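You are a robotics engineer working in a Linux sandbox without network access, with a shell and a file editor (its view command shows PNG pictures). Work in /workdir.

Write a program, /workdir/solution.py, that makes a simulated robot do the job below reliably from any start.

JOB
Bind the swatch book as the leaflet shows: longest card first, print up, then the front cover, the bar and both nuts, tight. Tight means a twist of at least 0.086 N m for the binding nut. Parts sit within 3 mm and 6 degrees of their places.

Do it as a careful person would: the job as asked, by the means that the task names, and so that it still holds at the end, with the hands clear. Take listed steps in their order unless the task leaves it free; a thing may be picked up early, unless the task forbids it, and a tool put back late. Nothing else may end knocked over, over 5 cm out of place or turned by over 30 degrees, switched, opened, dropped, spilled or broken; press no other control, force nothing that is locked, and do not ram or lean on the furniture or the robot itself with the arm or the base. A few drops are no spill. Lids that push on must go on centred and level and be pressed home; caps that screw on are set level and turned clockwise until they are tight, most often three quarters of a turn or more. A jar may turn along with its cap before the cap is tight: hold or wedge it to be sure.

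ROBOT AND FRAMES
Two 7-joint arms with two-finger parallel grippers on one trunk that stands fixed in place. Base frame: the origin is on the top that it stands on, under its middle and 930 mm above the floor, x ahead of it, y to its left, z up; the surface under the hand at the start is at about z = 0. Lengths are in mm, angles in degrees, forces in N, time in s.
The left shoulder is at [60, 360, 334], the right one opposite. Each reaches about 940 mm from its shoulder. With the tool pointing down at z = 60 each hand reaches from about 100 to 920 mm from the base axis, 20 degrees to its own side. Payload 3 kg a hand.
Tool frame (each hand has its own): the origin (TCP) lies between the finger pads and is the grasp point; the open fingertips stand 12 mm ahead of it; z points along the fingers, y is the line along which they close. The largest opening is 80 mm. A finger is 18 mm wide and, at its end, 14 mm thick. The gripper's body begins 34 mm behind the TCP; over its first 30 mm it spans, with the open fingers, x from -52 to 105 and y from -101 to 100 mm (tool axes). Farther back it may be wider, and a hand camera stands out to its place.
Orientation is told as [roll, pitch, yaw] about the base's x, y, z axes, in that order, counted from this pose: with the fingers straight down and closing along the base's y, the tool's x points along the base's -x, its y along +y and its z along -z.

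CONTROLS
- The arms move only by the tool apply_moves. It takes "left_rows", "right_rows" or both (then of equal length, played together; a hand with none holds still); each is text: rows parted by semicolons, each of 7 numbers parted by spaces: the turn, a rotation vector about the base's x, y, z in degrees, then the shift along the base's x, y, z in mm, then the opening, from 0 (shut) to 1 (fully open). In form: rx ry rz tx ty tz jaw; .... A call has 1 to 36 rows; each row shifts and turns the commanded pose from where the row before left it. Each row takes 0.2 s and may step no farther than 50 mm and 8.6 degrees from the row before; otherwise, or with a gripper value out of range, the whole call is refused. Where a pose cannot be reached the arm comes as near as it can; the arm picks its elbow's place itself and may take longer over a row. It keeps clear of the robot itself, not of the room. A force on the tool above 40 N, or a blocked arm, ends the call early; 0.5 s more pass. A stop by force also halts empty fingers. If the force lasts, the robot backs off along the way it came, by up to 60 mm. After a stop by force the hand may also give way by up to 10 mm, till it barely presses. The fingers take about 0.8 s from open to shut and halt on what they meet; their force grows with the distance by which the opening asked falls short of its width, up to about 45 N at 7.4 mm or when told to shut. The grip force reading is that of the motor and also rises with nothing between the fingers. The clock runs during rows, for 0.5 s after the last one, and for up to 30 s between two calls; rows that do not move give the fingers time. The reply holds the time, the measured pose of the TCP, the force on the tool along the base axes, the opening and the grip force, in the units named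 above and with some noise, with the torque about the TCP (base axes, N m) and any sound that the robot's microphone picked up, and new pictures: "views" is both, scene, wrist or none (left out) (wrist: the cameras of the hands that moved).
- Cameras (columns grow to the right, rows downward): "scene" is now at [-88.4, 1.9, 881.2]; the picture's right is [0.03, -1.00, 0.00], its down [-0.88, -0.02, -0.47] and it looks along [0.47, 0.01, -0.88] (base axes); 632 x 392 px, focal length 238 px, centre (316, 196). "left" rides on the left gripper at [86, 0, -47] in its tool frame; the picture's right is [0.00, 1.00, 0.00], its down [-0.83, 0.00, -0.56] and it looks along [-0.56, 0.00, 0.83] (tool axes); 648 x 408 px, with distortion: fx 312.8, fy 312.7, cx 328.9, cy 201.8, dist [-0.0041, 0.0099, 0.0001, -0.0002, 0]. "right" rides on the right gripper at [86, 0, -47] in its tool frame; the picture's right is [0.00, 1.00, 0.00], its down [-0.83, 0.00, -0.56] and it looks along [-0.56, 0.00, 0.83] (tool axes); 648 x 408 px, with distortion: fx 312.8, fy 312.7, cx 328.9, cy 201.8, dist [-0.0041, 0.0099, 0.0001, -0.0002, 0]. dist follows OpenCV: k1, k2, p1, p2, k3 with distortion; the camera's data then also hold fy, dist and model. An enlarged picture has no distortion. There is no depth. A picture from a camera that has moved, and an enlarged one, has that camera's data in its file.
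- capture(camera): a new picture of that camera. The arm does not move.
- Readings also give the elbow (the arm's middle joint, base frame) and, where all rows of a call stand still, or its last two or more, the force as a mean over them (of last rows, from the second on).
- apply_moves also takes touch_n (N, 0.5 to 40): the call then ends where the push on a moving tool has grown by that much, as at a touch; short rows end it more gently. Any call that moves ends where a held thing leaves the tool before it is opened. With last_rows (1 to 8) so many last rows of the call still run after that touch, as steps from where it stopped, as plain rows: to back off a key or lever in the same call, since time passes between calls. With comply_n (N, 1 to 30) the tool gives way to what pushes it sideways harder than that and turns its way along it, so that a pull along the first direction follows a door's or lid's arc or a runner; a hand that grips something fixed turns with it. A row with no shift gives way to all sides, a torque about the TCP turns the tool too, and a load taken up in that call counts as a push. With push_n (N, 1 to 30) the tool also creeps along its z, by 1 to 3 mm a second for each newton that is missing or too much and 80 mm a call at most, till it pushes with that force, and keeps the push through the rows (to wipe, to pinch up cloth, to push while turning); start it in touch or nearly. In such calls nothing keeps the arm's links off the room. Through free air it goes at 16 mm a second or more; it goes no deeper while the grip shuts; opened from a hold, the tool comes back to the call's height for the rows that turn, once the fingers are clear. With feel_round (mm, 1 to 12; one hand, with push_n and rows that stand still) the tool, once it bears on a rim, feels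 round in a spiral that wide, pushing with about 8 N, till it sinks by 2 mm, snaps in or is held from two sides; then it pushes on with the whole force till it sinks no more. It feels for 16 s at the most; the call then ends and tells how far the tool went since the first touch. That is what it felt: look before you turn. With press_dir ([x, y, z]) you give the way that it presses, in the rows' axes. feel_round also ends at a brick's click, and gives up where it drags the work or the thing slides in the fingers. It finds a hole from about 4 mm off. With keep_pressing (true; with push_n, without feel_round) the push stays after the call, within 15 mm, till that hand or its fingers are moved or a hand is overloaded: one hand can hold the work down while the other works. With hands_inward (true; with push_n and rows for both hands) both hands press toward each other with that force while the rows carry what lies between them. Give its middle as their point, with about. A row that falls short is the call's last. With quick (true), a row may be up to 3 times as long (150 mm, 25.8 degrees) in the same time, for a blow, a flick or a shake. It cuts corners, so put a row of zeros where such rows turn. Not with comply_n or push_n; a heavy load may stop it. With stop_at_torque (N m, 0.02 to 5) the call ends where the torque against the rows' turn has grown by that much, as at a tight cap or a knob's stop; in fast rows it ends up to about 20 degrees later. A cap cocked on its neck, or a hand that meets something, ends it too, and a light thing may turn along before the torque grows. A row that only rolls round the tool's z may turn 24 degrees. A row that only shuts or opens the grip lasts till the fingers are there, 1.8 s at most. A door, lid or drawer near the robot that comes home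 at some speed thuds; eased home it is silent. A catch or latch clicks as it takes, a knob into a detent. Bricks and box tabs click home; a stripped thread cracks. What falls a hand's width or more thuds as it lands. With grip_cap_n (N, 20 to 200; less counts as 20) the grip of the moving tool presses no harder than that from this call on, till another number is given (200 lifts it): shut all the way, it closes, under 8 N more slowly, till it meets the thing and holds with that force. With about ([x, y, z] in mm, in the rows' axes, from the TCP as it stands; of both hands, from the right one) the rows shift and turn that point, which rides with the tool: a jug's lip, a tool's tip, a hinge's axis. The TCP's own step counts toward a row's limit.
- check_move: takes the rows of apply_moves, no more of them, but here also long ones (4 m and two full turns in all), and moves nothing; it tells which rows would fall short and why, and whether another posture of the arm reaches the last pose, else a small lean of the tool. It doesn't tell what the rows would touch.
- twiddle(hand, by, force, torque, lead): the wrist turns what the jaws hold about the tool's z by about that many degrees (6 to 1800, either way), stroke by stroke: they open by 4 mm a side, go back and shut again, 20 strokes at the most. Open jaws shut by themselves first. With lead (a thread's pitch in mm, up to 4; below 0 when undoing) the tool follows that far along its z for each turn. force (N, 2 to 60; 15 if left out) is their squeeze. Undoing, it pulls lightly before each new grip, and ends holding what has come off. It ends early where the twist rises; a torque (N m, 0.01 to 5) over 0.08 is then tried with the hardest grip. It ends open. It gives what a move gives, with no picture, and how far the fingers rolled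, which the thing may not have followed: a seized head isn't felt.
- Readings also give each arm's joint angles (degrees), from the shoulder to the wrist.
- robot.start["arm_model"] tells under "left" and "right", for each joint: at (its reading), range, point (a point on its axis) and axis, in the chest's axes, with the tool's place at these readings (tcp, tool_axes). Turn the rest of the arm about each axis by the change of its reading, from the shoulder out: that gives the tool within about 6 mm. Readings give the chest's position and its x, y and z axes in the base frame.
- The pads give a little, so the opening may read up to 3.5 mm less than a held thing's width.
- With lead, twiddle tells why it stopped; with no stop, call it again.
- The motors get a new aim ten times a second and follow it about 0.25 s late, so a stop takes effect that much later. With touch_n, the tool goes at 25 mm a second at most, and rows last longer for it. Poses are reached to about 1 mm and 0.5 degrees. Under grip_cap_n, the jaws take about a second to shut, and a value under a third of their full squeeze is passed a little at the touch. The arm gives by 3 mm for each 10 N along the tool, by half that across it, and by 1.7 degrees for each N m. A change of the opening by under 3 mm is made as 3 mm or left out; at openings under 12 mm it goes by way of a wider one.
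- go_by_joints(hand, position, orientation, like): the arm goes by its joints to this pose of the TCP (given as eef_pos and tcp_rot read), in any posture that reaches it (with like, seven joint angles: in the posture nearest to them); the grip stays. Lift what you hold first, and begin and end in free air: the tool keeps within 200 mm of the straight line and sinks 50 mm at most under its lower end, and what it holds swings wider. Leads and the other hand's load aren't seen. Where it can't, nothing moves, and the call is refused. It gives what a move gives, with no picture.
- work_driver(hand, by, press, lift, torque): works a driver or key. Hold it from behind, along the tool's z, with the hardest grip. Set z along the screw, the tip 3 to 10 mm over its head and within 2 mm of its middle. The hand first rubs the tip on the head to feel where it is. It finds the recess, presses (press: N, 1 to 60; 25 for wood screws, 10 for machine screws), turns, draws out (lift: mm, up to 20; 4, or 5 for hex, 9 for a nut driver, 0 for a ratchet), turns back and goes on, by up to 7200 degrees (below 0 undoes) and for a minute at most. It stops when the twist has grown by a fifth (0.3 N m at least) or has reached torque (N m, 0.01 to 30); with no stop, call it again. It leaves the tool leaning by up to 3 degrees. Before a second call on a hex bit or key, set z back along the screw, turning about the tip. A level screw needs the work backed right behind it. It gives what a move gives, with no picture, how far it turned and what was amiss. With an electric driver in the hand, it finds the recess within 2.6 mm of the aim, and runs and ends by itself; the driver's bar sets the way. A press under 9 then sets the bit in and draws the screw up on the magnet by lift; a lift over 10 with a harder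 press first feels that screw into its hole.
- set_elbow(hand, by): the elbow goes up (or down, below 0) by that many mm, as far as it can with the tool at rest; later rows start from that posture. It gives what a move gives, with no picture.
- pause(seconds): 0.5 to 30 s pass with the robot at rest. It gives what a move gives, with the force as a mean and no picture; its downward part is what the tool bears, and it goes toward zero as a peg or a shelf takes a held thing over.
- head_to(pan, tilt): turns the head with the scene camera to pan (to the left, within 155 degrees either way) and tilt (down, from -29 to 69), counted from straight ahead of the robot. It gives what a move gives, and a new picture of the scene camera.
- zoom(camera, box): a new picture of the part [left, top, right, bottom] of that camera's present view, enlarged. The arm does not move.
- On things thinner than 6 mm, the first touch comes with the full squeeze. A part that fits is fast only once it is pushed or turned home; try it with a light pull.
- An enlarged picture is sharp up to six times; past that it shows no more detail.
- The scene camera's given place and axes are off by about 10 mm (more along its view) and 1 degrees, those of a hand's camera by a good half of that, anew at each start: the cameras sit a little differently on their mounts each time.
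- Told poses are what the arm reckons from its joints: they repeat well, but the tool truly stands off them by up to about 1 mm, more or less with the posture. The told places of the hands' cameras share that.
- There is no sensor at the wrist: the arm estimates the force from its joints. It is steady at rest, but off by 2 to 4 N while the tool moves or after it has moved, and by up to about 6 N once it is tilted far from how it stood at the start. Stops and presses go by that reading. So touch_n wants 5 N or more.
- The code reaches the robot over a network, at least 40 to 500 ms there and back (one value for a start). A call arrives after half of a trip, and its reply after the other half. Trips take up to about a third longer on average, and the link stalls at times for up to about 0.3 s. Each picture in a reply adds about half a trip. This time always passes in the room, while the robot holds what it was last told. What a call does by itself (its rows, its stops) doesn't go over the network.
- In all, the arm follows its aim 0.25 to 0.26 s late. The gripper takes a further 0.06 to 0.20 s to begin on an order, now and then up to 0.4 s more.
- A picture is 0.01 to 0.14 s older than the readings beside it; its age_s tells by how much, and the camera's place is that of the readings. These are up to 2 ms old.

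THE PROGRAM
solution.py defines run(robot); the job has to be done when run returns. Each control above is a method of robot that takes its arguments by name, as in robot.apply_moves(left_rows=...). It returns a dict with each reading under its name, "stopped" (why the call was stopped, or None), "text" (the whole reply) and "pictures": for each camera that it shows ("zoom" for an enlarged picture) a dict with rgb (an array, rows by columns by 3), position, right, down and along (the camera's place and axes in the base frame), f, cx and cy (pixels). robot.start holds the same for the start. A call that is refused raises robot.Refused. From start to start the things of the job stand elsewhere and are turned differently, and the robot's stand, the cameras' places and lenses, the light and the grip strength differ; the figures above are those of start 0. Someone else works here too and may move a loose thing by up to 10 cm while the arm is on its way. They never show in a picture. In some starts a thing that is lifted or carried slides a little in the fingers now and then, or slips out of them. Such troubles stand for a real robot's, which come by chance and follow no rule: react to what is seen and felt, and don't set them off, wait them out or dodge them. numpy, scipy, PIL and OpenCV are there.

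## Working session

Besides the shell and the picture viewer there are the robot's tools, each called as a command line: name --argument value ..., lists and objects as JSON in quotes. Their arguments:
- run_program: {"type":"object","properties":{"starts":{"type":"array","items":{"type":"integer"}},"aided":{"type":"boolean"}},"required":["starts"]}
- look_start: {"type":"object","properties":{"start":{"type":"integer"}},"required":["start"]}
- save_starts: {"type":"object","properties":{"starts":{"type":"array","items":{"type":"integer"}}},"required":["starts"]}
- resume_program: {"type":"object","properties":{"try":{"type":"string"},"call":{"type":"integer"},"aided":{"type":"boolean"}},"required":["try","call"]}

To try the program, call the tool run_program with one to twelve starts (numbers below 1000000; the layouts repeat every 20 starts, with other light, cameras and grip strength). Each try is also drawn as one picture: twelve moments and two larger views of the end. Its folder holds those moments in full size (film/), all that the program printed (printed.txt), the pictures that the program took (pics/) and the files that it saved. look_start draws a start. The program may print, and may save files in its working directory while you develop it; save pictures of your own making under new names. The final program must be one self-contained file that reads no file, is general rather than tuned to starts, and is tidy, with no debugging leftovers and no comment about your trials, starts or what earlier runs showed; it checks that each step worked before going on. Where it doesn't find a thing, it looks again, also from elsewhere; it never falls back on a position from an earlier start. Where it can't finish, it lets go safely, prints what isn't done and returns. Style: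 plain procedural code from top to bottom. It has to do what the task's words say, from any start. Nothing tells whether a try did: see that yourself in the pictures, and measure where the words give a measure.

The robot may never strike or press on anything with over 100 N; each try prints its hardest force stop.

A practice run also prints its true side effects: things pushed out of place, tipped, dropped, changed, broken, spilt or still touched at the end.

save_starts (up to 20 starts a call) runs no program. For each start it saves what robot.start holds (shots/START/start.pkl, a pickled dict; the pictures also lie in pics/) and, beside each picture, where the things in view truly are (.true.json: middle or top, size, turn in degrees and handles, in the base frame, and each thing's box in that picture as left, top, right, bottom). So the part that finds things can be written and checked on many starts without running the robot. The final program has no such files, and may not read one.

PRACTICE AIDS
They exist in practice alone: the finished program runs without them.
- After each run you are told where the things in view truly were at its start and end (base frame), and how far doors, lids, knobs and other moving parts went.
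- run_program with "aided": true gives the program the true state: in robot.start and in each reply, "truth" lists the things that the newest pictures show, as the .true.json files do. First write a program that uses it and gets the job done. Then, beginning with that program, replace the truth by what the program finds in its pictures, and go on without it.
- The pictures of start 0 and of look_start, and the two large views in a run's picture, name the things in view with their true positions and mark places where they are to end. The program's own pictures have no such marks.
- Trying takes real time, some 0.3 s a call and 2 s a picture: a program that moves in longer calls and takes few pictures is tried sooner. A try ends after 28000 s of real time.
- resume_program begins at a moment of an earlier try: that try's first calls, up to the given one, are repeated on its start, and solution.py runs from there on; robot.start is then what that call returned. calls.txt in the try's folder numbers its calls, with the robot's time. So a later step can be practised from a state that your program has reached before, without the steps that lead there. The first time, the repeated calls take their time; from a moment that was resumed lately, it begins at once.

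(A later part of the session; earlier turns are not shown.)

```bash
cd /workdir && ls && cat build.sh && wc -l src/*.py && cat src/a_head.py
```

```text
build.sh
dev
pics
runs
shots
solution.py
src
start0
#!/bin/bash
# usage: build.sh [final | extra dev files...]
cd /workdir
if [ "$1" = final ]; then cat src/a_head.py src/b_move.py > solution.py; else cat src/a_head.py src/b_move.py dev/wrap.py "$@" > solution.py; fi
python3 -c "import ast;ast.parse(open('solution.py').read())" && wc -l solution.py
  478 src/a_head.py
  408 src/b_move.py
  886 total
"""Binds the swatch book with the right hand and its camera.

The hand surveys the board, calibrates its camera on the parts that lie there, threads the
cards, the front cover and the bar onto the two posts, and screws both nuts tight.
Poses are 4 x 4 matrices in the base frame; lengths are in mm and angles in degrees.
A part's frame lies on its top face, midway between its holes, with x toward its bound end.
"""
from types import SimpleNamespace

import cv2
import numpy as np
from numpy.linalg import inv, norm
from scipy.spatial.transform import Rotation

# The kit.
CARD_LENGTHS = {"red": 160, "blue": 150, "green": 140, "white": 130, "purple": 120,
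                "orange": 110, "yellow": 100}
HEAD = 38.0            # from the middle of the holes to a card's bound end
POST_X = 24.0          # from that middle to either hole or post
POST_HEIGHT = 43.0     # over the back cover
BOARD_TOP = 11.0
RISER = 8.0            # the cards wait on wooden strips of this height
NUT_TRAVEL = 6.0       # from where a nut meets the thread down to its seat
LEAD = 0.8
TORQUE = 0.16          # N m; well over the 0.086 that counts as tight

# Colours against the board's: lightness, red-green and blue-yellow of the logarithms.
BOARD_COLOUR = (5.06, 0.08, -0.20)
COLOURS = {"board": (0, 0, 0), "shadow": (-0.8, -0.01, -0.02), "table": (-0.2, 0.02, 0.05),
           "wood": (-0.35, 0.16, -0.38), "brass": (-0.73, 0.16, -1.05),
           "steel": (-0.26, -0.07, 0.16), "black": (-0.95, -0.07, 0.2),
           "red": (-0.97, 1.33, -0.76), "blue": (-0.44, -0.63, 0.93),
           "green": (-0.71, -0.84, 0.04), "white": (0.37, -0.05, 0.1),
           "purple": (-0.34, 0.32, 0.56), "orange": (-0.51, 0.45, -1.14),
           "yellow": (-0.19, 0.06, -1.24)}

# How far a part may be from where it is expected: x, y, z, roll, pitch, yaw.
LEVEL = (6, 6, 0.3, 0.1, 0.1, 5)
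LOOSE = (8, 8, 8, 6, 6, 6)
ON_POST = (0.2, 0.2, 5, 0.1, 0.1, 0.1)

# The robot.
SHOULDER = (60, -360)
LEFT_PARK = (400, 560, 360)
FULL_OPENING = 80.0
HOVER = 64.0           # the hand looks at a part from this far over its grasp
TOUCH = 8.0            # N; ends a move near the work

world = SimpleNamespace()


# ---------------------------------------------------------------- geometry

def pose(shift=(0, 0, 0), turn=(0, 0, 0)):
    frame = np.eye(4)
    frame[:3, :3] = cv2.Rodrigues(np.radians(np.array(turn, float)))[0]
    frame[:3, 3] = shift
    return frame


def carry(frame, points):
    return np.asarray(points, float) @ frame[:3, :3].T + frame[:3, 3]


def raised(frame, height):
    return pose((0, 0, height)) @ frame


def turn_of(frame):
    return Rotation.from_matrix(frame[:3, :3]).as_rotvec(degrees=True)


def yaw_of(frame):
    return np.degrees(np.arctan2(frame[1, 0], frame[0, 0]))


def tilt_of(frame):
    return np.degrees(np.arccos(min(1.0, abs(frame[2, 2]))))


def gap(one, other):
    """Distance and angle between two poses."""
    step = inv(one) @ other
    return norm(step[:3, 3]), norm(turn_of(step))


def grid(xs, ys, z=0.0):
    x, y = np.meshgrid(xs, ys)
    return np.dstack([x, y, np.full(x.shape, z)])


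def solve(misfits, start, spread, scale, rounds=4):
    """Robust Gauss-Newton; the unknowns are expected to be within `spread` of zero."""
    x = np.array(start, float)
    prior = np.diag(1 / np.square(np.array(spread, float)))
    for _ in range(rounds):
        r = misfits(x)
        slope = np.column_stack([misfits(x + 0.01 * e) - r for e in np.eye(len(x))]) / 0.01
        weighted = slope.T / (scale ** 2 + r ** 2)
        x -= np.linalg.solve(weighted @ slope + prior, weighted @ r + prior @ x)
    return x


# ---------------------------------------------------------------- models of the parts

# An edge point is a row: its place, the normal of the wall that meets it, the number of its group,
# and where it stands out: on walls that face away from the camera, toward it, or on all.
AWAY, TOWARD, ALWAYS = 1, -1, 0


def ring(x, z, radius, count):
    angle = np.linspace(0, 2 * np.pi, count, endpoint=False)
    return np.column_stack([x + radius * np.cos(angle), radius * np.sin(angle), np.full(count, z)])


def rim(x, z, radius, outward, group, facing, count):
    return np.column_stack([ring(x, z, radius, count), ring(0, 0, outward, count),
                            np.tile((group, facing), (count, 1))])


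def plate(name, kind, colour, length, width, thick, rest):
    """A flat part; its edges come in three groups: sides, ends and holes."""
    head = length / 2 if kind == "bar" else HEAD
    tail = head - length
    edges = [(x, s * width / 2, 0, 0, s, 0, 0, AWAY)
             for x in np.arange(tail + 2, head, 3) for s in (-1, 1)]
    edges += [(x, y, 0, s, 0, 0, 1, AWAY)
              for y in np.arange(2 - width / 2, width / 2 - 1, 2) for x, s in ((tail, -1), (head, 1))]
    if kind != "back":
        facing = ALWAYS if kind == "bar" else AWAY
        edges = np.vstack([edges] + [rim(x, 0, 3, -1, 2, facing, 24) for x in (POST_X, -POST_X)])
    face = grid(np.linspace(tail, head, length // 3), np.linspace(-width, width, width // 3) / 2)
    return SimpleNamespace(name=name, kind=kind, colour=colour, head=head, tail=tail, width=width,
                           thick=thick, rest=rest, edges=np.array(edges, float),
                           face=face.reshape(-1, 3), pose=None, failures=[], done=False)


def nut(name):
    """A knurled nut; its edges are the two rims of its head and that of its bore."""
    face = np.vstack([ring(0, 0, radius, 16) for radius in (5, 7.5, 10)])
    edges = np.vstack([rim(0, 0, 9.95, 1, 0, AWAY, 48), rim(0, -8, 9.9, 1, 1, TOWARD, 48),
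                       rim(0, 0, 3.1, -1, 2, AWAY, 24)])
    return SimpleNamespace(name=name, kind="nut", colour="brass", head=10, tail=-10, width=20,
                           thick=12, rest=12, edges=edges, face=face, pose=None, failures=[], done=False)


def make_kit():
    """The back cover, and the loose parts in the leaflet's order, each with its seat."""
    back = plate("back cover", "back", "black", 170, 54, 4, 4)
    colours = sorted(CARD_LENGTHS, key=CARD_LENGTHS.get, reverse=True)
    parts = [plate(c + " card", "card", c, CARD_LENGTHS[c], 48, 3, RISER + 3) for c in colours]
    parts.append(plate("front cover", "card", "black", 90, 48, 3, RISER + 3))
    parts.append(plate("bar", "bar", "steel", 72, 22, 8, 8))
    height = 0
    for part in parts:
        height += part.thick
        part.seat = pose((0, 0, height))
    for name, x in (("outer nut", POST_X), ("inner nut", -POST_X)):
        parts.append(nut(name))
        parts[-1].seat = pose((x, 0, height + 12))
    return back, parts


def middle_of(part):
    return pose(((part.head + part.tail) / 2, 0, 0))


def covers(part, points, margin):
    """Which points, given in the part's frame, lie over its outline grown by a margin."""
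    x, y = points[..., 0], points[..., 1]
    if part.kind == "nut":
        return np.hypot(x, y) < part.head + margin
    return (x > part.tail - margin) & (x < part.head + margin) & (abs(y) < part.width / 2 + margin)


def end_for_end(part, frame):
    return frame @ pose((part.head + part.tail, 0, 0), (0, 0, 180))


# ---------------------------------------------------------------- pictures

def project(view, points, mount=None):
    camera = view.tool @ (world.mount if mount is None else mount)
    local = (points - camera[:3, 3]) @ camera[:3, :3]
    flat = local[..., :2] / np.maximum(local[..., 2:], 5)
    r2 = np.minimum(flat[..., :1] ** 2 + flat[..., 1:] ** 2, 3)
    return flat * (1 + view.dist[0] * r2 + view.dist[1] * r2 ** 2) * view.focal + view.centre


def sample(image, pixels):
    mode = cv2.INTER_NEAREST if image.dtype == np.uint8 else cv2.INTER_LINEAR
    return cv2.remap(image, pixels.astype(np.float32), None, mode)


def tool_of(reply):
    frame = pose(reply["right_eef_pos"])
    frame[:3, :3] = Rotation.from_euler("xyz", reply["right_tcp_rot"], degrees=True).as_matrix()
    return frame @ pose(turn=(0, 180, 0))


def told_mount(reply):
    """The camera's pose on the tool as the robot tells it."""
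    picture = reply["pictures"]["right"]
    camera = pose(picture["position"])
    axes = np.column_stack([picture["right"], picture["down"], picture["along"]])
    camera[:3, :3] = Rotation.from_matrix(axes).as_matrix()
    return inv(tool_of(reply)) @ camera


def make_view(reply):
    picture = reply["pictures"]["right"]
    rgb = np.asarray(picture["rgb"], np.float32)
    view = SimpleNamespace(
        tool=tool_of(reply), focal=np.array([picture["f"], picture.get("fy", picture["f"])]),
        centre=np.array([picture["cx"], picture["cy"]]), dist=picture.get("dist", (0, 0)),
        log=np.log(cv2.GaussianBlur(rgb, (0, 0), 0.8) + 25),
        linear=cv2.GaussianBlur((rgb / 255) ** 2.2, (0, 0), 0.7),
        clear=np.zeros(rgb.shape[:2], np.uint8))
    view.clear[2:-2, 2:-2] = 1
    inner = reply["right_grip_width"] / 2
    for side in (-1, 1):
        corners = [(x, side * (inner + y), z) for x in (-12, 12)
                   for y, z in ((0, 14), (18, 14), (0, -14), (20, -40), (55, -40))]
        outline = project(view, carry(view.tool, corners)).round().astype(np.int32)
        cv2.fillConvexPoly(view.clear, cv2.convexHull(outline), 0)
    view.labels = name_colours(view)
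    return view


def name_colours(view):
    """For each pixel the number of the nearest of COLOURS, with the board as the reference."""
    tones = view.log @ np.float32([[1 / 3, 1, -0.5], [1 / 3, -1, -0.5], [1 / 3, 0, 1]])
    spots = project(view, carry(world.zone, grid(np.arange(-150, 151, 4), np.arange(-200, 201, 4))))
    found = sample(tones, spots)[sample(view.clear, spots) > 0]
    board = np.array(BOARD_COLOUR)
    for tolerance in (0.16, 0.1, 0.07):
        near = found[norm((found - board) * (0.2, 1, 1), axis=1) < tolerance]
        if len(near) > 50:
            board = np.median(near, axis=0)
    shades = list(enumerate(np.array(list(COLOURS.values()), float)))
    shades += [(number, 0.55 * tone + (0.1, 0, 0)) for number, tone in shades
               if list(COLOURS)[number] in CARD_LENGTHS and norm(tone[1:]) > 0.5]
    weight = np.float32([0.35, 1, 1])
    centres = np.float32([tone + board for _, tone in shades]) * weight
    nearest = ((tones * weight) @ centres.T - (centres ** 2).sum(axis=1) / 2).argmax(axis=2)
    return np.uint8([number for number, _ in shades])[nearest]


def shows(view, colour, points):
    """For a grid of points: which are in sight, and which of those show the colour."""
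    pixels = project(view, points)
    seen = sample(view.clear, pixels) > 0
    return seen, seen & (sample(view.labels, pixels) == list(COLOURS).index(colour))


def search(view, part, around, reach, turns):
    """The pose, in the plane of `around`, at which the part's outline best fits its colour."""
    step = 3.0 if reach > 100 else 1.5
    own = int((np.hypot(part.head - part.tail, part.width) / 2 + 9) / step)
    ticks = step * np.arange(-own - int(reach / step), own + int(reach / step) + 1)
    centre = around @ middle_of(part)
    points = carry(centre, grid(ticks, ticks, -part.thick / 3))
    seen, match = shows(view, part.colour, points)
    if part.kind == "nut":
        match = cv2.morphologyEx(np.uint8(match), cv2.MORPH_CLOSE, np.ones((int(7.5 / step) | 1,) * 2))
    rays = points - (view.tool @ world.mount)[:3, 3]
    for other in [world.back] + world.parts:
        if other is not part and other.colour == part.colour and other.pose is not None:
            there = points + rays * (other.pose[2, 3] - points[..., 2:]) / rays[..., 2:]
            if other.pose[2, 3] > around[2, 3] - 12 and part is not world.back:
                seen &= ~covers(other, carry(inv(other.pose), there), 3)
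    signs = np.float32(seen) * np.where(match, np.float32(1), np.float32(-1))
    patch = grid(step * np.arange(-own, own + 1), step * np.arange(-own, own + 1))
    best, found = 0.35, None
    for turn in [0] if part.kind == "nut" else turns:
        local = carry(middle_of(part) @ pose(turn=(0, 0, -turn)), patch)
        inside = covers(part, local, -1)
        halo = covers(part, local, 8) & ~covers(part, local, 2)
        score = cv2.filter2D(signs, -1, np.float32(inside / inside.sum() - 0.6 * halo / halo.sum()))
        _, top, _, (column, row) = cv2.minMaxLoc(score[own:-own, own:-own])
        if top > best:
            shift = (ticks[own + column], ticks[own + row], 0)
            best, found = top, centre @ pose(shift, (0, 0, turn)) @ inv(middle_of(part))
    return found


def trace_edges(view, part, frame, reach):
    """Finds the part's silhouette within `reach` pixels of where the pose puts it."""
    points, normals, (groups, facing) = part.edges[:, :3], part.edges[:, 3:6], part.edges[:, 6:].T
    rays = points - (inv(frame) @ view.tool @ world.mount)[:3, 3]
    away = (rays * normals).sum(axis=1) / norm(rays, axis=1)
    keep = (facing == ALWAYS) | ((facing * away > 0.02) & (away > -0.72))  # else a collar juts out
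    points, normals, groups = points[keep], normals[keep], groups[keep]
    at = project(view, carry(frame, points))
    along = project(view, carry(frame, points + 0.1 * np.cross((0, 0, 1), normals))) - at
    along /= norm(along, axis=1, keepdims=True) + 1e-9
    across = along[:, ::-1] * (1, -1)
    outward = project(view, carry(frame, points + 0.1 * normals)) - at
    across *= np.sign((across * outward).sum(axis=1, keepdims=True))
    steps = np.arange(-reach - 2.5, reach + 2.6, 0.5)
    line = at[:, None] + steps[:, None] * across[:, None]
    seen = sample(view.clear, line[:, 4:-4]).all(axis=1)
    log, linear = (sum(sample(image, line + k * along[:, None]) for k in (-1, 0, 1)) / 3
                   for image in (view.log, view.linear))
    contrast = norm(log[:, 6:-4] - log[:, 4:-6], axis=2)
    unlike = norm(log[:, 1:-9] - log[:, :3].mean(axis=1, keepdims=True), axis=2)
    coarse = (contrast * np.exp(-(unlike / 0.3) ** 2)).argmax(axis=1)
    rows = np.arange(len(points))
    window = coarse[:, None] + np.arange(1, 10)
    slope = norm(linear[rows[:, None], window + 1] - linear[rows[:, None], window - 1], axis=2)
    peak = slope[:, 1:-1].argmax(axis=1) + 1
    left, top, right = (slope[rows, peak + k] for k in (-1, 0, 1))
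    fine = np.clip((left - right) / np.minimum(left - 2 * top + right, -1e-9) / 2, -1, 1)
    offset = steps[window[rows, peak]] + fine / 2
    good = seen & (contrast[rows, coarse] > 0.04)
    return SimpleNamespace(view=view, points=points[good], groups=groups[good],
                           pixels=(at + offset[:, None] * across)[good], across=across[good],
                           sought=groups[seen])


def misfit(trace, frame, mount=None):
    offset = project(trace.view, carry(frame, trace.points), mount) - trace.pixels
    return (offset * trace.across).sum(axis=1)


def fit(view, part, guess, spread):
    """The part's pose from its edges, and how well they bear it out: 0 if fewer than two groups do."""
    x = np.zeros(6)
    for reach in (8, 4, 3):
        trace = trace_edges(view, part, guess @ pose(x[:3], x[3:]), reach)
        x = solve(lambda x: misfit(trace, guess @ pose(x[:3], x[3:])), x, spread, reach / 5)
    frame = guess @ pose(x[:3], x[3:])
    hits = trace.groups[abs(misfit(trace, frame)) < 0.9]
    shares = [(hits == group).sum() / max(11, (trace.sought == group).sum()) for group in range(3)]
    seen, match = shows(view, part.colour, carry(frame, part.face[None]))
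    borne = sorted(shares)[1] >= 0.45 and match.sum() > 0.3 * seen.sum()
    return frame, borne * np.mean(shares)


def best_fit(view, part, guesses, spreads):
    """The best borne out of the fits from these guesses, or None; a LOOSE one must be clearly so."""
    best, found = 0, None
    for spread in spreads:
        for guess in guesses:
            if guess is not None:
                frame, support = fit(view, part, guess, spread)
                support *= 0.85 if spread == LOOSE else 1
                if support > best:
                    best, found = support, frame
    return found


def print_evidence(view, part, frame):
    """How strongly the picture shows holes, posts and print where this pose puts them."""
    if part.kind == "back":
        groups = [grid((-POST_X, POST_X), [0], z) for z in (5, 15, 25, 35)]
    else:
        groups = [grid((-POST_X, POST_X), [0]),
                  grid(part.tail + np.arange(4, 10), np.r_[-12:-4, 5:13])]
    pixels = project(view, carry(frame, part.face[None]))
    plain = np.median(sample(view.log, pixels)[sample(view.clear, pixels) > 0], axis=0)
    evidence = 0
    for group in groups:
        pixels = project(view, carry(frame, group))
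        evidence += np.mean(norm(sample(view.log, pixels) - plain, axis=2)
                            * sample(view.clear, pixels))
    return evidence


def detect(view, part):
    """Looks for the part anywhere on and around the board."""
    around = raised(world.zone, part.rest) @ inv(middle_of(part))
    rough = search(view, part, around, 330, range(-180, 0, 6))
    if rough is None:
        return None
    rough = search(view, part, rough, 4, np.arange(-3, 3.1, 1.5))
    if rough is None or part.kind in ("nut", "bar"):
        return rough
    return max(rough, end_for_end(part, rough), key=lambda frame: print_evidence(view, part, frame))


def track(view, part, guess, spreads=(LEVEL, LOOSE), reach=16):
    """The part's pose if it is within `reach` of the guess."""
    return best_fit(view, part, [guess, search(view, part, guess, reach, range(-6, 7, 3))], spreads)


def hunt(view, part):
    """The part's pose anywhere in the view, at any height, flat or leaning; or else a rough one."""
    rough = detect(view, part)
    if rough is None:
        return None
    eye = (view.tool @ world.mount)[:3, 3]
    ray = (rough @ middle_of(part))[:3, 3] - eye
    guesses = []
    for floor in (0, BOARD_TOP, BOARD_TOP + RISER, 30, 45):
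        level = pose(eye + ray * (floor + part.thick - eye[2]) / ray[2], (0, 0, yaw_of(rough)))
        for tilt in ((0, 0, 0), (0, 15, 0), (0, -15, 0), (20, 0, 0), (-20, 0, 0)):
            guess = level @ pose(turn=tilt) @ inv(middle_of(part))
            guesses.append(search(view, part, guess, 16, range(-8, 9, 4)))
    frame = best_fit(view, part, guesses, [LOOSE])
    return rough if frame is None else frame


def calibrate(views):
    """Fits the camera's mount and the places of the flat parts to all the views at once."""
    plates = [p for p in [world.back] + world.parts if p.kind != "nut" and p.pose is not None]
    start = world.mount

    def unpack(x):
        moves = zip(plates, x[6:].reshape(-1, 3))
        return (start @ pose(x[:3], x[3:6]),
                [part.pose @ pose((m[0], m[1], 0), (0, 0, m[2])) for part, m in moves])

    def misfits(x):
        mount, frames = unpack(x)
        return np.concatenate([misfit(trace, frames[k], mount) for k, trace in traces])

    traces = []
    for view in views:
        for k, part in enumerate(plates):
            rough = search(view, part, part.pose, 30, range(-6, 7, 3))
            frame = best_fit(view, part, [rough], [(6, 6, 10, 1, 1, 3)])
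            if frame is not None:
                traces.append((k, trace_edges(view, part, frame, 2)))
    if len({id(trace.view) for _, trace in traces}) < len(views):
        return False
    spread = (10, 10, 10, 1, 1, 1) + (20, 20, 5) * len(plates)
    x = solve(misfits, np.zeros(len(spread)), spread, 20, 2)
    x = solve(misfits, x, spread, 2, 3)
    world.mount, frames = unpack(x)
    traces = [(k, trace_edges(view, part, frames[k], 3))
              for view in views for k, part in enumerate(plates)]
    traces = [(k, trace) for k, trace in traces if len(trace.points) > 10]
    x = solve(misfits, x, spread, 0.5, 3)
    if np.median(abs(misfits(x))) > 0.7:
        world.mount = start
        return False
    world.mount, frames = unpack(x)
    for part, frame in zip(plates, frames):
        part.pose = frame
    return True


def tall_things(views):
    """Points on whatever stands high around the board, by sweeping a plane through the views."""
    def local_mean(image):
        return cv2.blur(image, (7, 7))

    def texture(view, points):
        pixels = project(view, points)
        grey = sample(view.grey, pixels)
        grey -= local_mean(grey)
        return grey, local_mean(grey ** 2), local_mean(np.float32(sample(view.clear, pixels))) > 0.99

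    for view in views:
        view.grey = view.log.mean(axis=2)
    camera = views[0].tool @ world.mount
    eye = camera[:3, 3]
    rays = grid(np.arange(-1.05, 1.05, 0.0064), np.arange(-0.65, 0.66, 0.0064), 1) @ camera[:3, :3].T
    rays /= -rays[..., 2:]
    own, own_power, own_seen = texture(views[0], eye + 100 * rays)
    drops = 1 / np.linspace(1 / (eye[2] + 8), 1 / (eye[2] - 210), 60)
    scores = []
    for drop in drops:
        agreements = []
        for view in views[1:]:
            grey, power, seen = texture(view, eye + drop * rays)
            agreements.append(seen * local_mean(own * grey) / np.sqrt(own_power * power + 1e-8))
        scores.append(np.min(agreements, axis=0))
    level = np.argmax(scores, axis=0).astype(np.uint8)
    sure = own_seen & (np.max(scores, axis=0) > 0.8) & (own_power > 0.02 ** 2)
    sure &= cv2.absdiff(level, cv2.medianBlur(level, 5)) <= 1
    sure &= (drops[level] < eye[2] - 35) & (level < len(drops) - 1)
    sure = cv2.morphologyEx(np.uint8(sure), cv2.MORPH_OPEN, np.ones((3, 3), np.uint8)) > 0
    points = (eye + drops[level][..., None] * rays)[sure]
    points = points[(abs(points[:, :2] - world.zone[:2, 3]) > (165, 230)).any(axis=1)]
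    columns = np.vstack([points - (0, 0, depth) for depth in range(0, 200, 12)])
    return (5, 5, 12) * np.unique(np.round(columns[columns[:, 2] > 15] / (5, 5, 12)), axis=0)
```

```bash
cd /workdir && cat src/b_move.py
```

```text
# ---------------------------------------------------------------- the hand's shape and paths

def hand_at(point, yaw=0, lean=0):
    """The tool pointing down; a lean lifts its camera."""
    return pose(point, (0, 0, yaw)) @ pose(turn=(0, 180 + lean, 0))


def bearing(frame):
    """The direction from the shoulder to the tool, which is the middle of the wrist's range."""
    return np.degrees(np.arctan2(frame[1, 3] - SHOULDER[1], frame[0, 3] - SHOULDER[0]))


def wrist_turn(frame):
    return (np.degrees(np.arctan2(-frame[0, 1], frame[1, 1])) - bearing(frame) + 180) % 360 - 180


def path(start, end):
    """Poses from one to the other, a row apart, turning the way that the wrist allows."""
    swing = wrist_turn(end) + bearing(end) - wrist_turn(start) - bearing(start)
    tilt = turn_of(pose(turn=(0, 0, -swing)) @ end @ inv(start))
    shift = (end - start)[:3, 3]
    count = int(max(norm(shift) / 40, np.hypot(swing, norm(tilt)) / 8)) + 1
    return [pose(start[:3, 3] + t * shift, (0, 0, t * swing)) @ pose(turn=t * tilt)
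            @ pose(turn=turn_of(start)) for t in np.linspace(0, 1, count + 1)]


def hand_boxes(opening):
    """One finger, its link, and half of the body and of the camera, in the tool's frame."""
    inner = opening / 2
    return [((-9, inner, -12), (9, inner + 14, 12)), ((-12, inner, -34), (12, inner + 26, -12)),
            ((-28, 0, -150), (28, 101, -34)), ((-52, 0, -150), (105, 25, -34))]


def distance(boxes, frame, points):
    """From the boxes, and their mirror images in the frame's xz plane, to the nearest point."""
    local = carry(inv(frame), points)
    local[:, 1] = abs(local[:, 1])
    return min(norm(np.maximum(np.maximum(low - local, local - high), 0), axis=1).min(initial=99)
               for low, high in boxes)


def fingertip_height(frame, opening):
    outer = opening / 2 + 14
    return carry(frame, grid((-9, 9), (-outer, outer), 12))[..., 2].min()


def is_clear(frame, part, held):
    """Whether the hand, and the part if one is held, keep off the tall things."""
    room = distance(hand_boxes(FULL_OPENING), frame, world.tall)
    if held is not None:
        outline = ((part.tail, 0, -part.thick), (part.head, part.width / 2, 0))
        room = min(room, distance([outline], frame @ held, world.tall))
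    return room > 12


# ---------------------------------------------------------------- commands

def tool():
    return tool_of(world.reply)


def rows_of(frames, opening):
    return [" ".join(f"{number:.3f}" for number in (*turn_of(after @ inv(before)),
                                                    *(after - before)[:3, 3], opening / FULL_OPENING))
            for before, after in zip(frames, frames[1:])]


def play(robot, frames, **options):
    """Leads the right hand through the poses; False if it was stopped."""
    rows = rows_of(frames, world.opening)
    for first in range(0, len(rows), 36):
        world.reply = robot.apply_moves(right_rows=";".join(rows[first:first + 36]), **options)
        if world.reply["stopped"]:
            return False
    return True


def look(robot):
    play(robot, [tool()] * 2, views="wrist")
    return make_view(world.reply)


def set_opening(robot, opening, **options):
    world.opening = opening
    play(robot, [tool()] * 2, **options)


def creep(robot, target, **options):
    """Goes slowly to a pose near the work; False if it is held up twice, as one stop may be noise."""
    for _ in range(2):
        play(robot, path(tool(), target), touch_n=TOUCH, **options)
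        if gap(tool(), target)[0] < 2:
            return True
    return False


def travel(robot, target, part=None, held=None):
    """Goes up, across and down to a pose in free air, no higher than the tall things demand."""
    start = tool()
    for height in max(start[2, 3], target[2, 3]) + np.arange(0, 200, 15):
        corners = [raised(start, height - start[2, 3]), raised(target, height - target[2, 3])]
        if all(is_clear(frame, part, held) for frame in path(*corners)[1:-1]):
            break
    frames = path(start, corners[0]) if corners[0][2, 3] > start[2, 3] + 3 else []
    frames += path(frames[-1] if frames else start, corners[1] if height > target[2, 3] + 3 else target)
    if height > target[2, 3] + 3:
        frames += path(corners[1], target)
    return play(robot, frames)


# ---------------------------------------------------------------- taking stock

def lookouts():
    """High places from which the camera sees the board and what lies around it."""
    x, y = world.zone[:2, 3]
    return [hand_at((x + ahead, y + left, 360), 0, 15)
            for ahead, left in ((-50, 0), (0, -130), (0, 130), (80, 0))]


def park_left_hand(robot):
    start = pose(robot.start["left_eef_pos"])
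    shift = LEFT_PARK - start[:3, 3]
    frames = [pose(t * shift) for t in np.linspace(0, 1, int(norm(shift) / 45) + 2)]
    world.reply = robot.apply_moves(left_rows=";".join(rows_of(frames, FULL_OPENING)))
    return not world.reply["stopped"]


def survey(robot):
    """Finds the kit, calibrates the camera on it and maps the tall things around it."""
    for lookout in lookouts():
        travel(robot, lookout)
        view = look(robot)
        for part in [world.back] + world.parts:
            part.pose = detect(view, part)
        cards = [p.pose @ middle_of(p) for p in world.parts if p.kind == "card" and p.pose is not None]
        if world.back.pose is None or len(cards) < 5:
            continue
        world.zone = pose((*np.mean(cards, axis=0)[:2, 3], BOARD_TOP))
        x, y = (world.back.pose @ middle_of(world.back))[:2, 3]
        stations = [hand_at((x + ahead, y + left, 360), 0, 15)
                    for ahead, left in ((-5, -35), (-5, 35), (55, 0))]
        stations += [hand_at((x + 55, y, 110), yaw) for yaw in (180, 90, 0)]
        views = []
        for station in stations:
            travel(robot, station)
            views.append(look(robot))
        if calibrate(views):
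            world.tall = tall_things(views[2::-1])
            frame = track(views[-1], world.back, world.back.pose, [LEVEL])
            if frame is not None:
                world.back.pose = pose((*frame[:2, 3], world.back.pose[2, 3]), (0, 0, yaw_of(frame)))
                return True
    return False


# ---------------------------------------------------------------- taking a part

def seat_of(part):
    return world.back.pose @ part.seat


def span_of(part):
    """The width between the fingers: the bar is held by its ends, the others across."""
    return part.head - part.tail if part.kind == "bar" else part.width


def opening_for(part):
    return min(FULL_OPENING, span_of(part) + 12)


def is_held(part):
    return -4 < world.reply["right_grip_width"] - span_of(part) < 2


def grips(part):
    """The ways to hold the part, the best first, as poses of the tool in the part's frame."""
    if part.kind == "nut":
        return [hand_at((0, 0, 2.5), yaw) for yaw in (0, -30, 30, -60, 60, 90, 120, 150)]
    if part.kind == "bar":
        return [hand_at((0, 0, 5.5), yaw, lean) for yaw in (90, -90) for lean in (0, 10, 20)]
    ways = [(10, 0), (0, 0)] + [(x, 180) for x in np.linspace(0, part.tail + 11, 6)]
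    return [hand_at((x, 0, 4), yaw, lean) for lean in (0, 20) for x, yaw in ways]


def release_pose(part, grip):
    """Where the part is let go: as low on the posts as the fingers and the thread allow."""
    seat = seat_of(part)
    if part.kind == "nut":
        return raised(seat, NUT_TRAVEL - 1)
    stack_top = seat[2, 3] - part.thick
    return raised(seat, max(0, stack_top + 1 - fingertip_height(seat @ grip, span_of(part))))


def choose_grip(part):
    """The grip that leaves the hand the most room, both where the part lies and at the posts."""
    opening = opening_for(part)
    boxes = hand_boxes(opening)
    others = np.vstack([carry(other.pose, other.face) for other in [world.back] + world.parts
                        if other is not part and other.pose is not None])
    posts = carry(world.back.pose, np.vstack([ring(x, z, 2.5, 6) for x in (POST_X, -POST_X)
                                              for z in np.linspace(0, POST_HEIGHT, 10)]))
    floor = BOARD_TOP if part.pose[2, 3] - part.thick > BOARD_TOP / 2 else 0
    choices = []
    for rank, grip in enumerate(grips(part)):
        local = carry(inv(part.pose @ grip), others)
        beneath = local[(abs(local[:, 0]) < 11) & (abs(local[:, 1]) < opening / 2 + 16), 2]
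        lift = max(0, floor + 0.5 - fingertip_height(part.pose @ grip, opening),
                   12.5 - beneath.min(initial=99))
        grip = raised(grip, min(lift, 6))
        taking, placing = part.pose @ grip, release_pose(part, grip) @ grip
        shortfalls = [1 - distance(boxes, taking, world.tall) / 16,
                      1 - distance(boxes[1:], taking, others) / 3,
                      1 - distance(boxes, taking, posts) / 3,
                      1 - distance(boxes, placing, posts) / 3,
                      lift / 6 - 1,
                      max(abs(wrist_turn(taking)), abs(wrist_turn(placing))) / 5 - 30]
        repeats = sum(np.all(np.array(gap(taking, failed)) < (12, 20)) for failed in part.failures)
        choices.append((4 * np.maximum(shortfalls, 0).sum() + repeats + lift / 12 + rank / 50, grip))
    return min(choices, key=lambda choice: choice[0])[1]


def find(robot, part):
    """Brings the open hand over the part and measures it from there; False if it is nowhere."""
    world.opening = opening_for(part)
    for lookout in [None] + lookouts():
        if lookout is not None:
            travel(robot, lookout)
            part.pose = detect(look(robot), part)
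        for _ in range(3):
            if part.pose is None:
                break
            hover = raised(part.pose @ choose_grip(part), HOVER)
            travel(robot, raised(hover, max(0, BOARD_TOP + 10 + HOVER - hover[2, 3])))
            view = look(robot)
            frame = track(view, part, part.pose)
            part.pose = hunt(view, part) if frame is None else frame
            if frame is not None:
                return True
    return False


def take(robot, part):
    """Grips the part; gives its pose in the tool's frame, or None with the hand open."""
    grasp = part.pose @ choose_grip(part)
    over = raised(grasp, tool()[2, 3] - grasp[2, 3])
    if np.any(np.array(gap(tool(), over)) > (3, 3)):
        travel(robot, over)
    arrived = creep(robot, grasp)
    frame = track(look(robot), part, part.pose)
    if frame is not None:
        shift, turn = gap(frame @ inv(part.pose) @ grasp, grasp)
        if shift > 3 or turn > 5:
            part.pose = frame
            return None
        if arrived:
            held = inv(tool()) @ frame
            set_opening(robot, 0, grip_cap_n=20)
            if is_held(part):
                return held
            set_opening(robot, opening_for(part))
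    part.failures.append(grasp)
    return None


# ---------------------------------------------------------------- putting it on the posts

def measure_held(robot, part, held):
    """The part's pose in the tool's frame as the camera sees it now, or None."""
    view = look(robot)
    frame = track(view, part, view.tool @ held) if is_held(part) else None
    return None if frame is None else inv(view.tool) @ frame


def slide_down(robot, part, held, target):
    """Lowers the held part along the posts, feeling its way where it catches."""
    if not creep(robot, target @ inv(held)) and is_held(part):
        play(robot, [tool()] * 5, push_n=5, feel_round=2, press_dir=[0, 0, -1])
    seen = measure_held(robot, part, held)
    if seen is None:
        return False
    frame = tool() @ seen
    return frame[2, 3] < target[2, 3] + 2.5 and tilt_of(frame) < 5


def thread(robot, part, held):
    """Carries the part to the posts and slides it on; if that fails, lays it back. Ends open."""
    grasp, source = tool(), part.pose
    seat = seat_of(part)
    at_tips = raised(seat, world.back.pose[2, 3] + POST_HEIGHT + part.thick - seat[2, 3])
    above = raised(at_tips, 10)
    for _ in range(6):
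        rise = above[2, 3] - (tool() @ held)[2, 3]
        if rise > 5:
            creep(robot, raised(tool(), rise))
        if is_held(part):
            travel(robot, above @ inv(held), part, held)
        seen = measure_held(robot, part, held)
        if seen is None:
            break
        held = seen
        shift, turn = gap(tool() @ held, above)
        if shift > 2.5 or turn > 2:
            continue
        stages = [release_pose(part, inv(held))]
        if stages[0][2, 3] < at_tips[2, 3] - 10:
            stages.insert(0, raised(at_tips, -7))
        if all(slide_down(robot, part, held, stage) for stage in stages):
            set_opening(robot, opening_for(part))
            part.pose = raised(seat, NUT_TRAVEL if part.kind == "nut" else 0)
            return
    if is_held(part):
        creep(robot, raised(tool(), max(0, above[2, 3] - (tool() @ held)[2, 3])))
        travel(robot, raised(grasp, above[2, 3] - source[2, 3]), part, held)
        creep(robot, grasp)
    else:
        fallen = tool() @ held
        part.pose = pose((*fallen[:2, 3], BOARD_TOP + part.rest), (0, 0, yaw_of(fallen)))
    set_opening(robot, opening_for(part))


def is_on_posts(part):
    """Whether a flat part lies at its seat, or a nut stands on its post."""
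    offset = inv(seat_of(part)) @ part.pose
    turn = {"card": abs(yaw_of(offset)), "bar": 90 - abs(abs(yaw_of(offset)) - 90), "nut": 0}[part.kind]
    highest = 2 + (NUT_TRAVEL if part.kind == "nut" else 0)
    return norm(offset[:2, 3]) < 2.2 and -2 < offset[2, 3] < highest and max(turn, tilt_of(offset)) < 3


def place(robot, part):
    """Gets the part onto the posts, taking it anew as often as it needs."""
    for _ in range(9):
        if not find(robot, part):
            return False
        if is_on_posts(part):
            if part.kind == "card":
                offset = (part.pose - world.back.pose)[:2, 3]
                world.back.pose[:2, 3] += offset - np.clip(offset, -0.4, 0.4)
            return True
        held = take(robot, part)
        if held is not None:
            thread(robot, part, held)
    return False


def tighten(robot, part):
    """Screws the nut down; True once it has stopped at the full torque and sits on the bar."""
    seat = seat_of(part)
    grip = grips(part)[0]
    world.opening = opening_for(part)
    resisted = False
    for _ in range(9):
        guess = raised(seat, part.pose[2, 3] - seat[2, 3])
        travel(robot, raised(guess @ grip, HOVER))
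        frame = best_fit(look(robot), part, [guess, seat, raised(seat, NUT_TRAVEL / 2)], [ON_POST])
        if frame is None:
            if not place(robot, part):
                return False
            continue
        part.pose = frame
        height = frame[2, 3] - seat[2, 3]
        if resisted and height < 1.5:
            return True
        resisted = False
        if creep(robot, raised(seat, max(0, height)) @ grip, grip_cap_n=200):
            world.reply = robot.twiddle(hand="right", by=1800, force=40, torque=TORQUE, lead=LEAD)
            resisted = "torque asked for" in (world.reply["stopped"] or "")
    return False


# ---------------------------------------------------------------- the job

def bind(robot):
    """Fits the parts in order; a nut is done only when it is still tight with both on."""
    if not (park_left_hand(robot) and survey(robot)):
        return
    nuts = [part for part in world.parts if part.kind == "nut"]
    for part in world.parts:
        if not place(robot, part) or (part.kind == "nut" and not tighten(robot, part)):
            return
        part.done = part.kind != "nut"
    for part in nuts:
        part.done = tighten(robot, part)


def withdraw(robot):
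    """Sets down whatever the hand still holds, and takes the hand up and clear."""
    if world.opening == 0:
        creep(robot, raised(tool(), BOARD_TOP + 13 - tool()[2, 3]))
        set_opening(robot, min(FULL_OPENING, world.reply["right_grip_width"] + 12))
    play(robot, path(tool(), raised(tool(), max(0, 250 - tool()[2, 3]))))


def run(robot):
    world.reply = robot.start
    world.opening = FULL_OPENING
    world.mount = told_mount(robot.start)
    world.zone = pose((370, 0, BOARD_TOP))
    world.tall = np.zeros((0, 3))
    world.back, world.parts = make_kit()
    for step in (bind, withdraw):
        try:
            step(robot)
        except robot.Refused as refusal:
            print("The robot refused a call:", refusal)
    left = [part.name for part in world.parts if not part.done]
    print("Not done: " + ", ".join(left) if left else "The book is bound and both nuts are tight.")
```

```bash
cd /workdir && cat dev/wrap.py dev/rp.py dev/stop2.py; ls dev runs
```

```text
# ======== development wrapper
import pickle, time as _time
np.set_printoptions(precision=1, suppress=True, linewidth=200)
_LOG = []; _T = open('trace.txt', 'w')
def _p(*a): print(*a, file=_T, flush=True)
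def _f(m):
    if m is None: return 'None'
    e = Rotation.from_matrix(m[:3, :3] if m[2, 2] > 0 else (m @ pose(turn=(0, 180, 0)))[:3, :3]).as_euler('xyz', degrees=True)
    return f'{m[:3,3]} {e}'
class _Proxy:
    def __init__(s, r): s.r = r; s.start = r.start; s.Refused = r.Refused; s.seen = {}
    def __getattr__(s, name):
        def call(**k):
            o = getattr(s.r, name)(**k)
            d = {a: b for a, b in o.items() if a != 'text'}
            if 'right' in (o.get('pictures') or {}):
                pic = dict(o['pictures']['right']); pic['rgb'] = cv2.imencode('.png', np.asarray(pic['rgb']))[1]; d['pictures'] = {'right': pic}
            _LOG.append((name, k, d))
            n = sum(len(v.split(';')) for a, v in k.items() if a.endswith('rows'))
            snd = [l for l in o['text'].split('\n') if 'sound' in l or 'hear' in l or 'rolled' in l or 'first touch' in l]
            if 'right_eef_pos' in o:
                _p(f"#{len(_LOG)} {o['time_s']:.1f} {name[:7]} {n or ''}", {a: b for a, b in k.items() if not a.endswith('rows') and a not in ('camera','hand')} or '', o['right_eef_pos'], o['right_tcp_rot'], 'F', o['right_force'], 'w', o['right_grip_width'], (o['stopped'] or '')[:110], snd or '')
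            else: _p(f'#{len(_LOG)}', name, list(o))
            world.truth = o.get('truth') or getattr(world, 'truth', [])
            return o
        return call
def _truth(part):
    n = part.name.replace(' card', ' sample card')
    return ' '.join(f"T{t['centre']} {t['yaw']} {t.get('tilt')}" for t in getattr(world, 'truth', []) if t['name'] == n or (part.kind in ('nut', 'bar') and part.kind in t['name']))
def _wrap(name, fmt):
    g = globals(); f = g[name]
    def w(*a, **k):
        t = _time.process_time(); o = f(*a, **k); _p('   ', name, fmt(o, *a), f'({_time.process_time()-t:.1f}s)'); return o
    g[name] = w
_mid = lambda p, o: _f(None if o is None else o @ middle_of(p))
_wrap('track', lambda o, v, p, *a: f'{p.name} {_mid(p,o)} {_truth(p)}')
_wrap('hunt', lambda o, v, p, *a: f'{p.name} {_mid(p,o)} {_truth(p)}')
_wrap('choose_grip', lambda o, p: _f(o))
_wrap('measure_held', lambda o, r, p, h: _f(None if o is None else inv(o)))
_wrap('calibrate', lambda o, v: o)
_wrap('place', lambda o, r, p: f'=========== {p.name} {o} book {_f(world.back.pose)}')
_wrap('tighten', lambda o, r, p: f'=========== {p.name} {o} {_f(p.pose)} {_truth(p)}')
_run = run
def run(robot):
    p = _Proxy(robot)
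    try: _run(p)
    except _Stop: pass
    finally:
        pickle.dump(dict(log=_LOG, start=robot.start, world=dict(world.__dict__)), open('log.pkl', 'wb'))
        print('calls', len(_LOG), 'time', _LOG[-1][2].get('time_s'))
class _Stop(Exception): pass
"""offline helpers on logged tries"""
import sys,pickle,time,os,re
os.system("cd /workdir; cat src/a_head.py src/b_move.py > /tmp/sol.py"); sys.path.insert(0,"/tmp")
from sol import *
import sol
np.set_printoptions(precision=2,suppress=True,linewidth=200)
def load(run):
    d=pickle.load(open(f'/workdir/runs/{run}/log.pkl','rb'))
    w=d['world']; world.mount=w['mount']; world.zone=w['zone']; world.tall=w['tall']
    world.back,world.parts=make_kit(); world.back.pose=w['back'].pose
    return d
def rep(d,n):
    r=dict(d['log'][n-1][2]); pic=dict(r['pictures']['right']); pic['rgb']=cv2.imdecode(pic['rgb'],1); r['pictures']={'right':pic}; return r
def vw(d,n):
    r=rep(d,n); v=make_view(r); v.rgb=r['pictures']['right']['rgb']; v.truth=r.get('truth',[]); v.n=n; return v
def part_named(n): return next(p for p in [world.back]+world.parts if p.name.startswith(n))
def true_pose(v,p,near=None):
    n=p.name.replace(' card',' sample card')
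    ts=[t for t in v.truth if t['name']==n or (p.kind in('nut','bar') and p.kind in t['name'])]
    if not ts: return None
    t=ts[0] if near is None else min(ts,key=lambda t:norm(np.array(t['centre'][:2])-near[:2]))
    return pose(np.array(t['centre'])+(0,0,p.thick/2),(0,0,0 if p.kind=='nut' else t['yaw']+90))@inv(middle_of(p))
PAL=np.uint8([(170,160,140),(60,55,50),(110,90,80),(200,150,90),(150,110,0),(130,140,170),(0,0,0),(255,0,0),(0,60,255),(0,200,0),(255,255,255),(160,0,220),(255,130,0),(255,255,0)])
def overlay(v,p=None,frame=None,k=1.5,reach=3,labels=False):
    rgb=PAL[v.labels]*v.clear[...,None] if labels else v.rgb
    im=cv2.resize(np.ascontiguousarray(rgb[...,::-1]),None,fx=k,fy=k,interpolation=cv2.INTER_CUBIC)
    if frame is not None:
        t=trace_edges(v,p,frame,reach)
        for q in project(v,carry(frame,t.points)): cv2.circle(im,tuple(np.round((q+.5)*k-.5).astype(int)),1,(255,255,0),-1)
        for q in t.pixels: cv2.circle(im,tuple(np.round((q+.5)*k-.5).astype(int)),1,(0,0,255),-1)
    cv2.putText(im,f'#{v.n}',(3,18),0,.6,(0,255,255),2)
    return im
def sheet(ims,cols,out='/tmp/m.png'):
    while len(ims)%cols: ims.append(0*ims[0])
    cv2.imwrite(out,np.vstack([np.hstack(ims[i:i+cols]) for i in range(0,len(ims),cols)]))
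_place = place
def place(robot, part):
    o = _place(robot, part)
    if part.name.startswith('blue'): raise _Stop
    return o
dev:
cache_init.py
lib0.py
lib1.py
mont.py
rp.py
stop2.py
t_bar.py
t_cal.py
t_cal2.py
t_col.py
t_init.py
vis.py
wrap.py

runs:
002_start7
003_start0
004_start0
005_start0
006_start0
007_start0
008_start0
009_start0
010_start0
011_start0
011_start15
011_start18
011_start5
011_start7
011_start9
012_start21
012_start22
012_start23
012_start24
012_start27
012_start29
012_start31
012_start32
012_start34
012_start35
012_start36
012_start38
013_start40
014_start40
015_start41
015_start42
015_start43
015_start44
```

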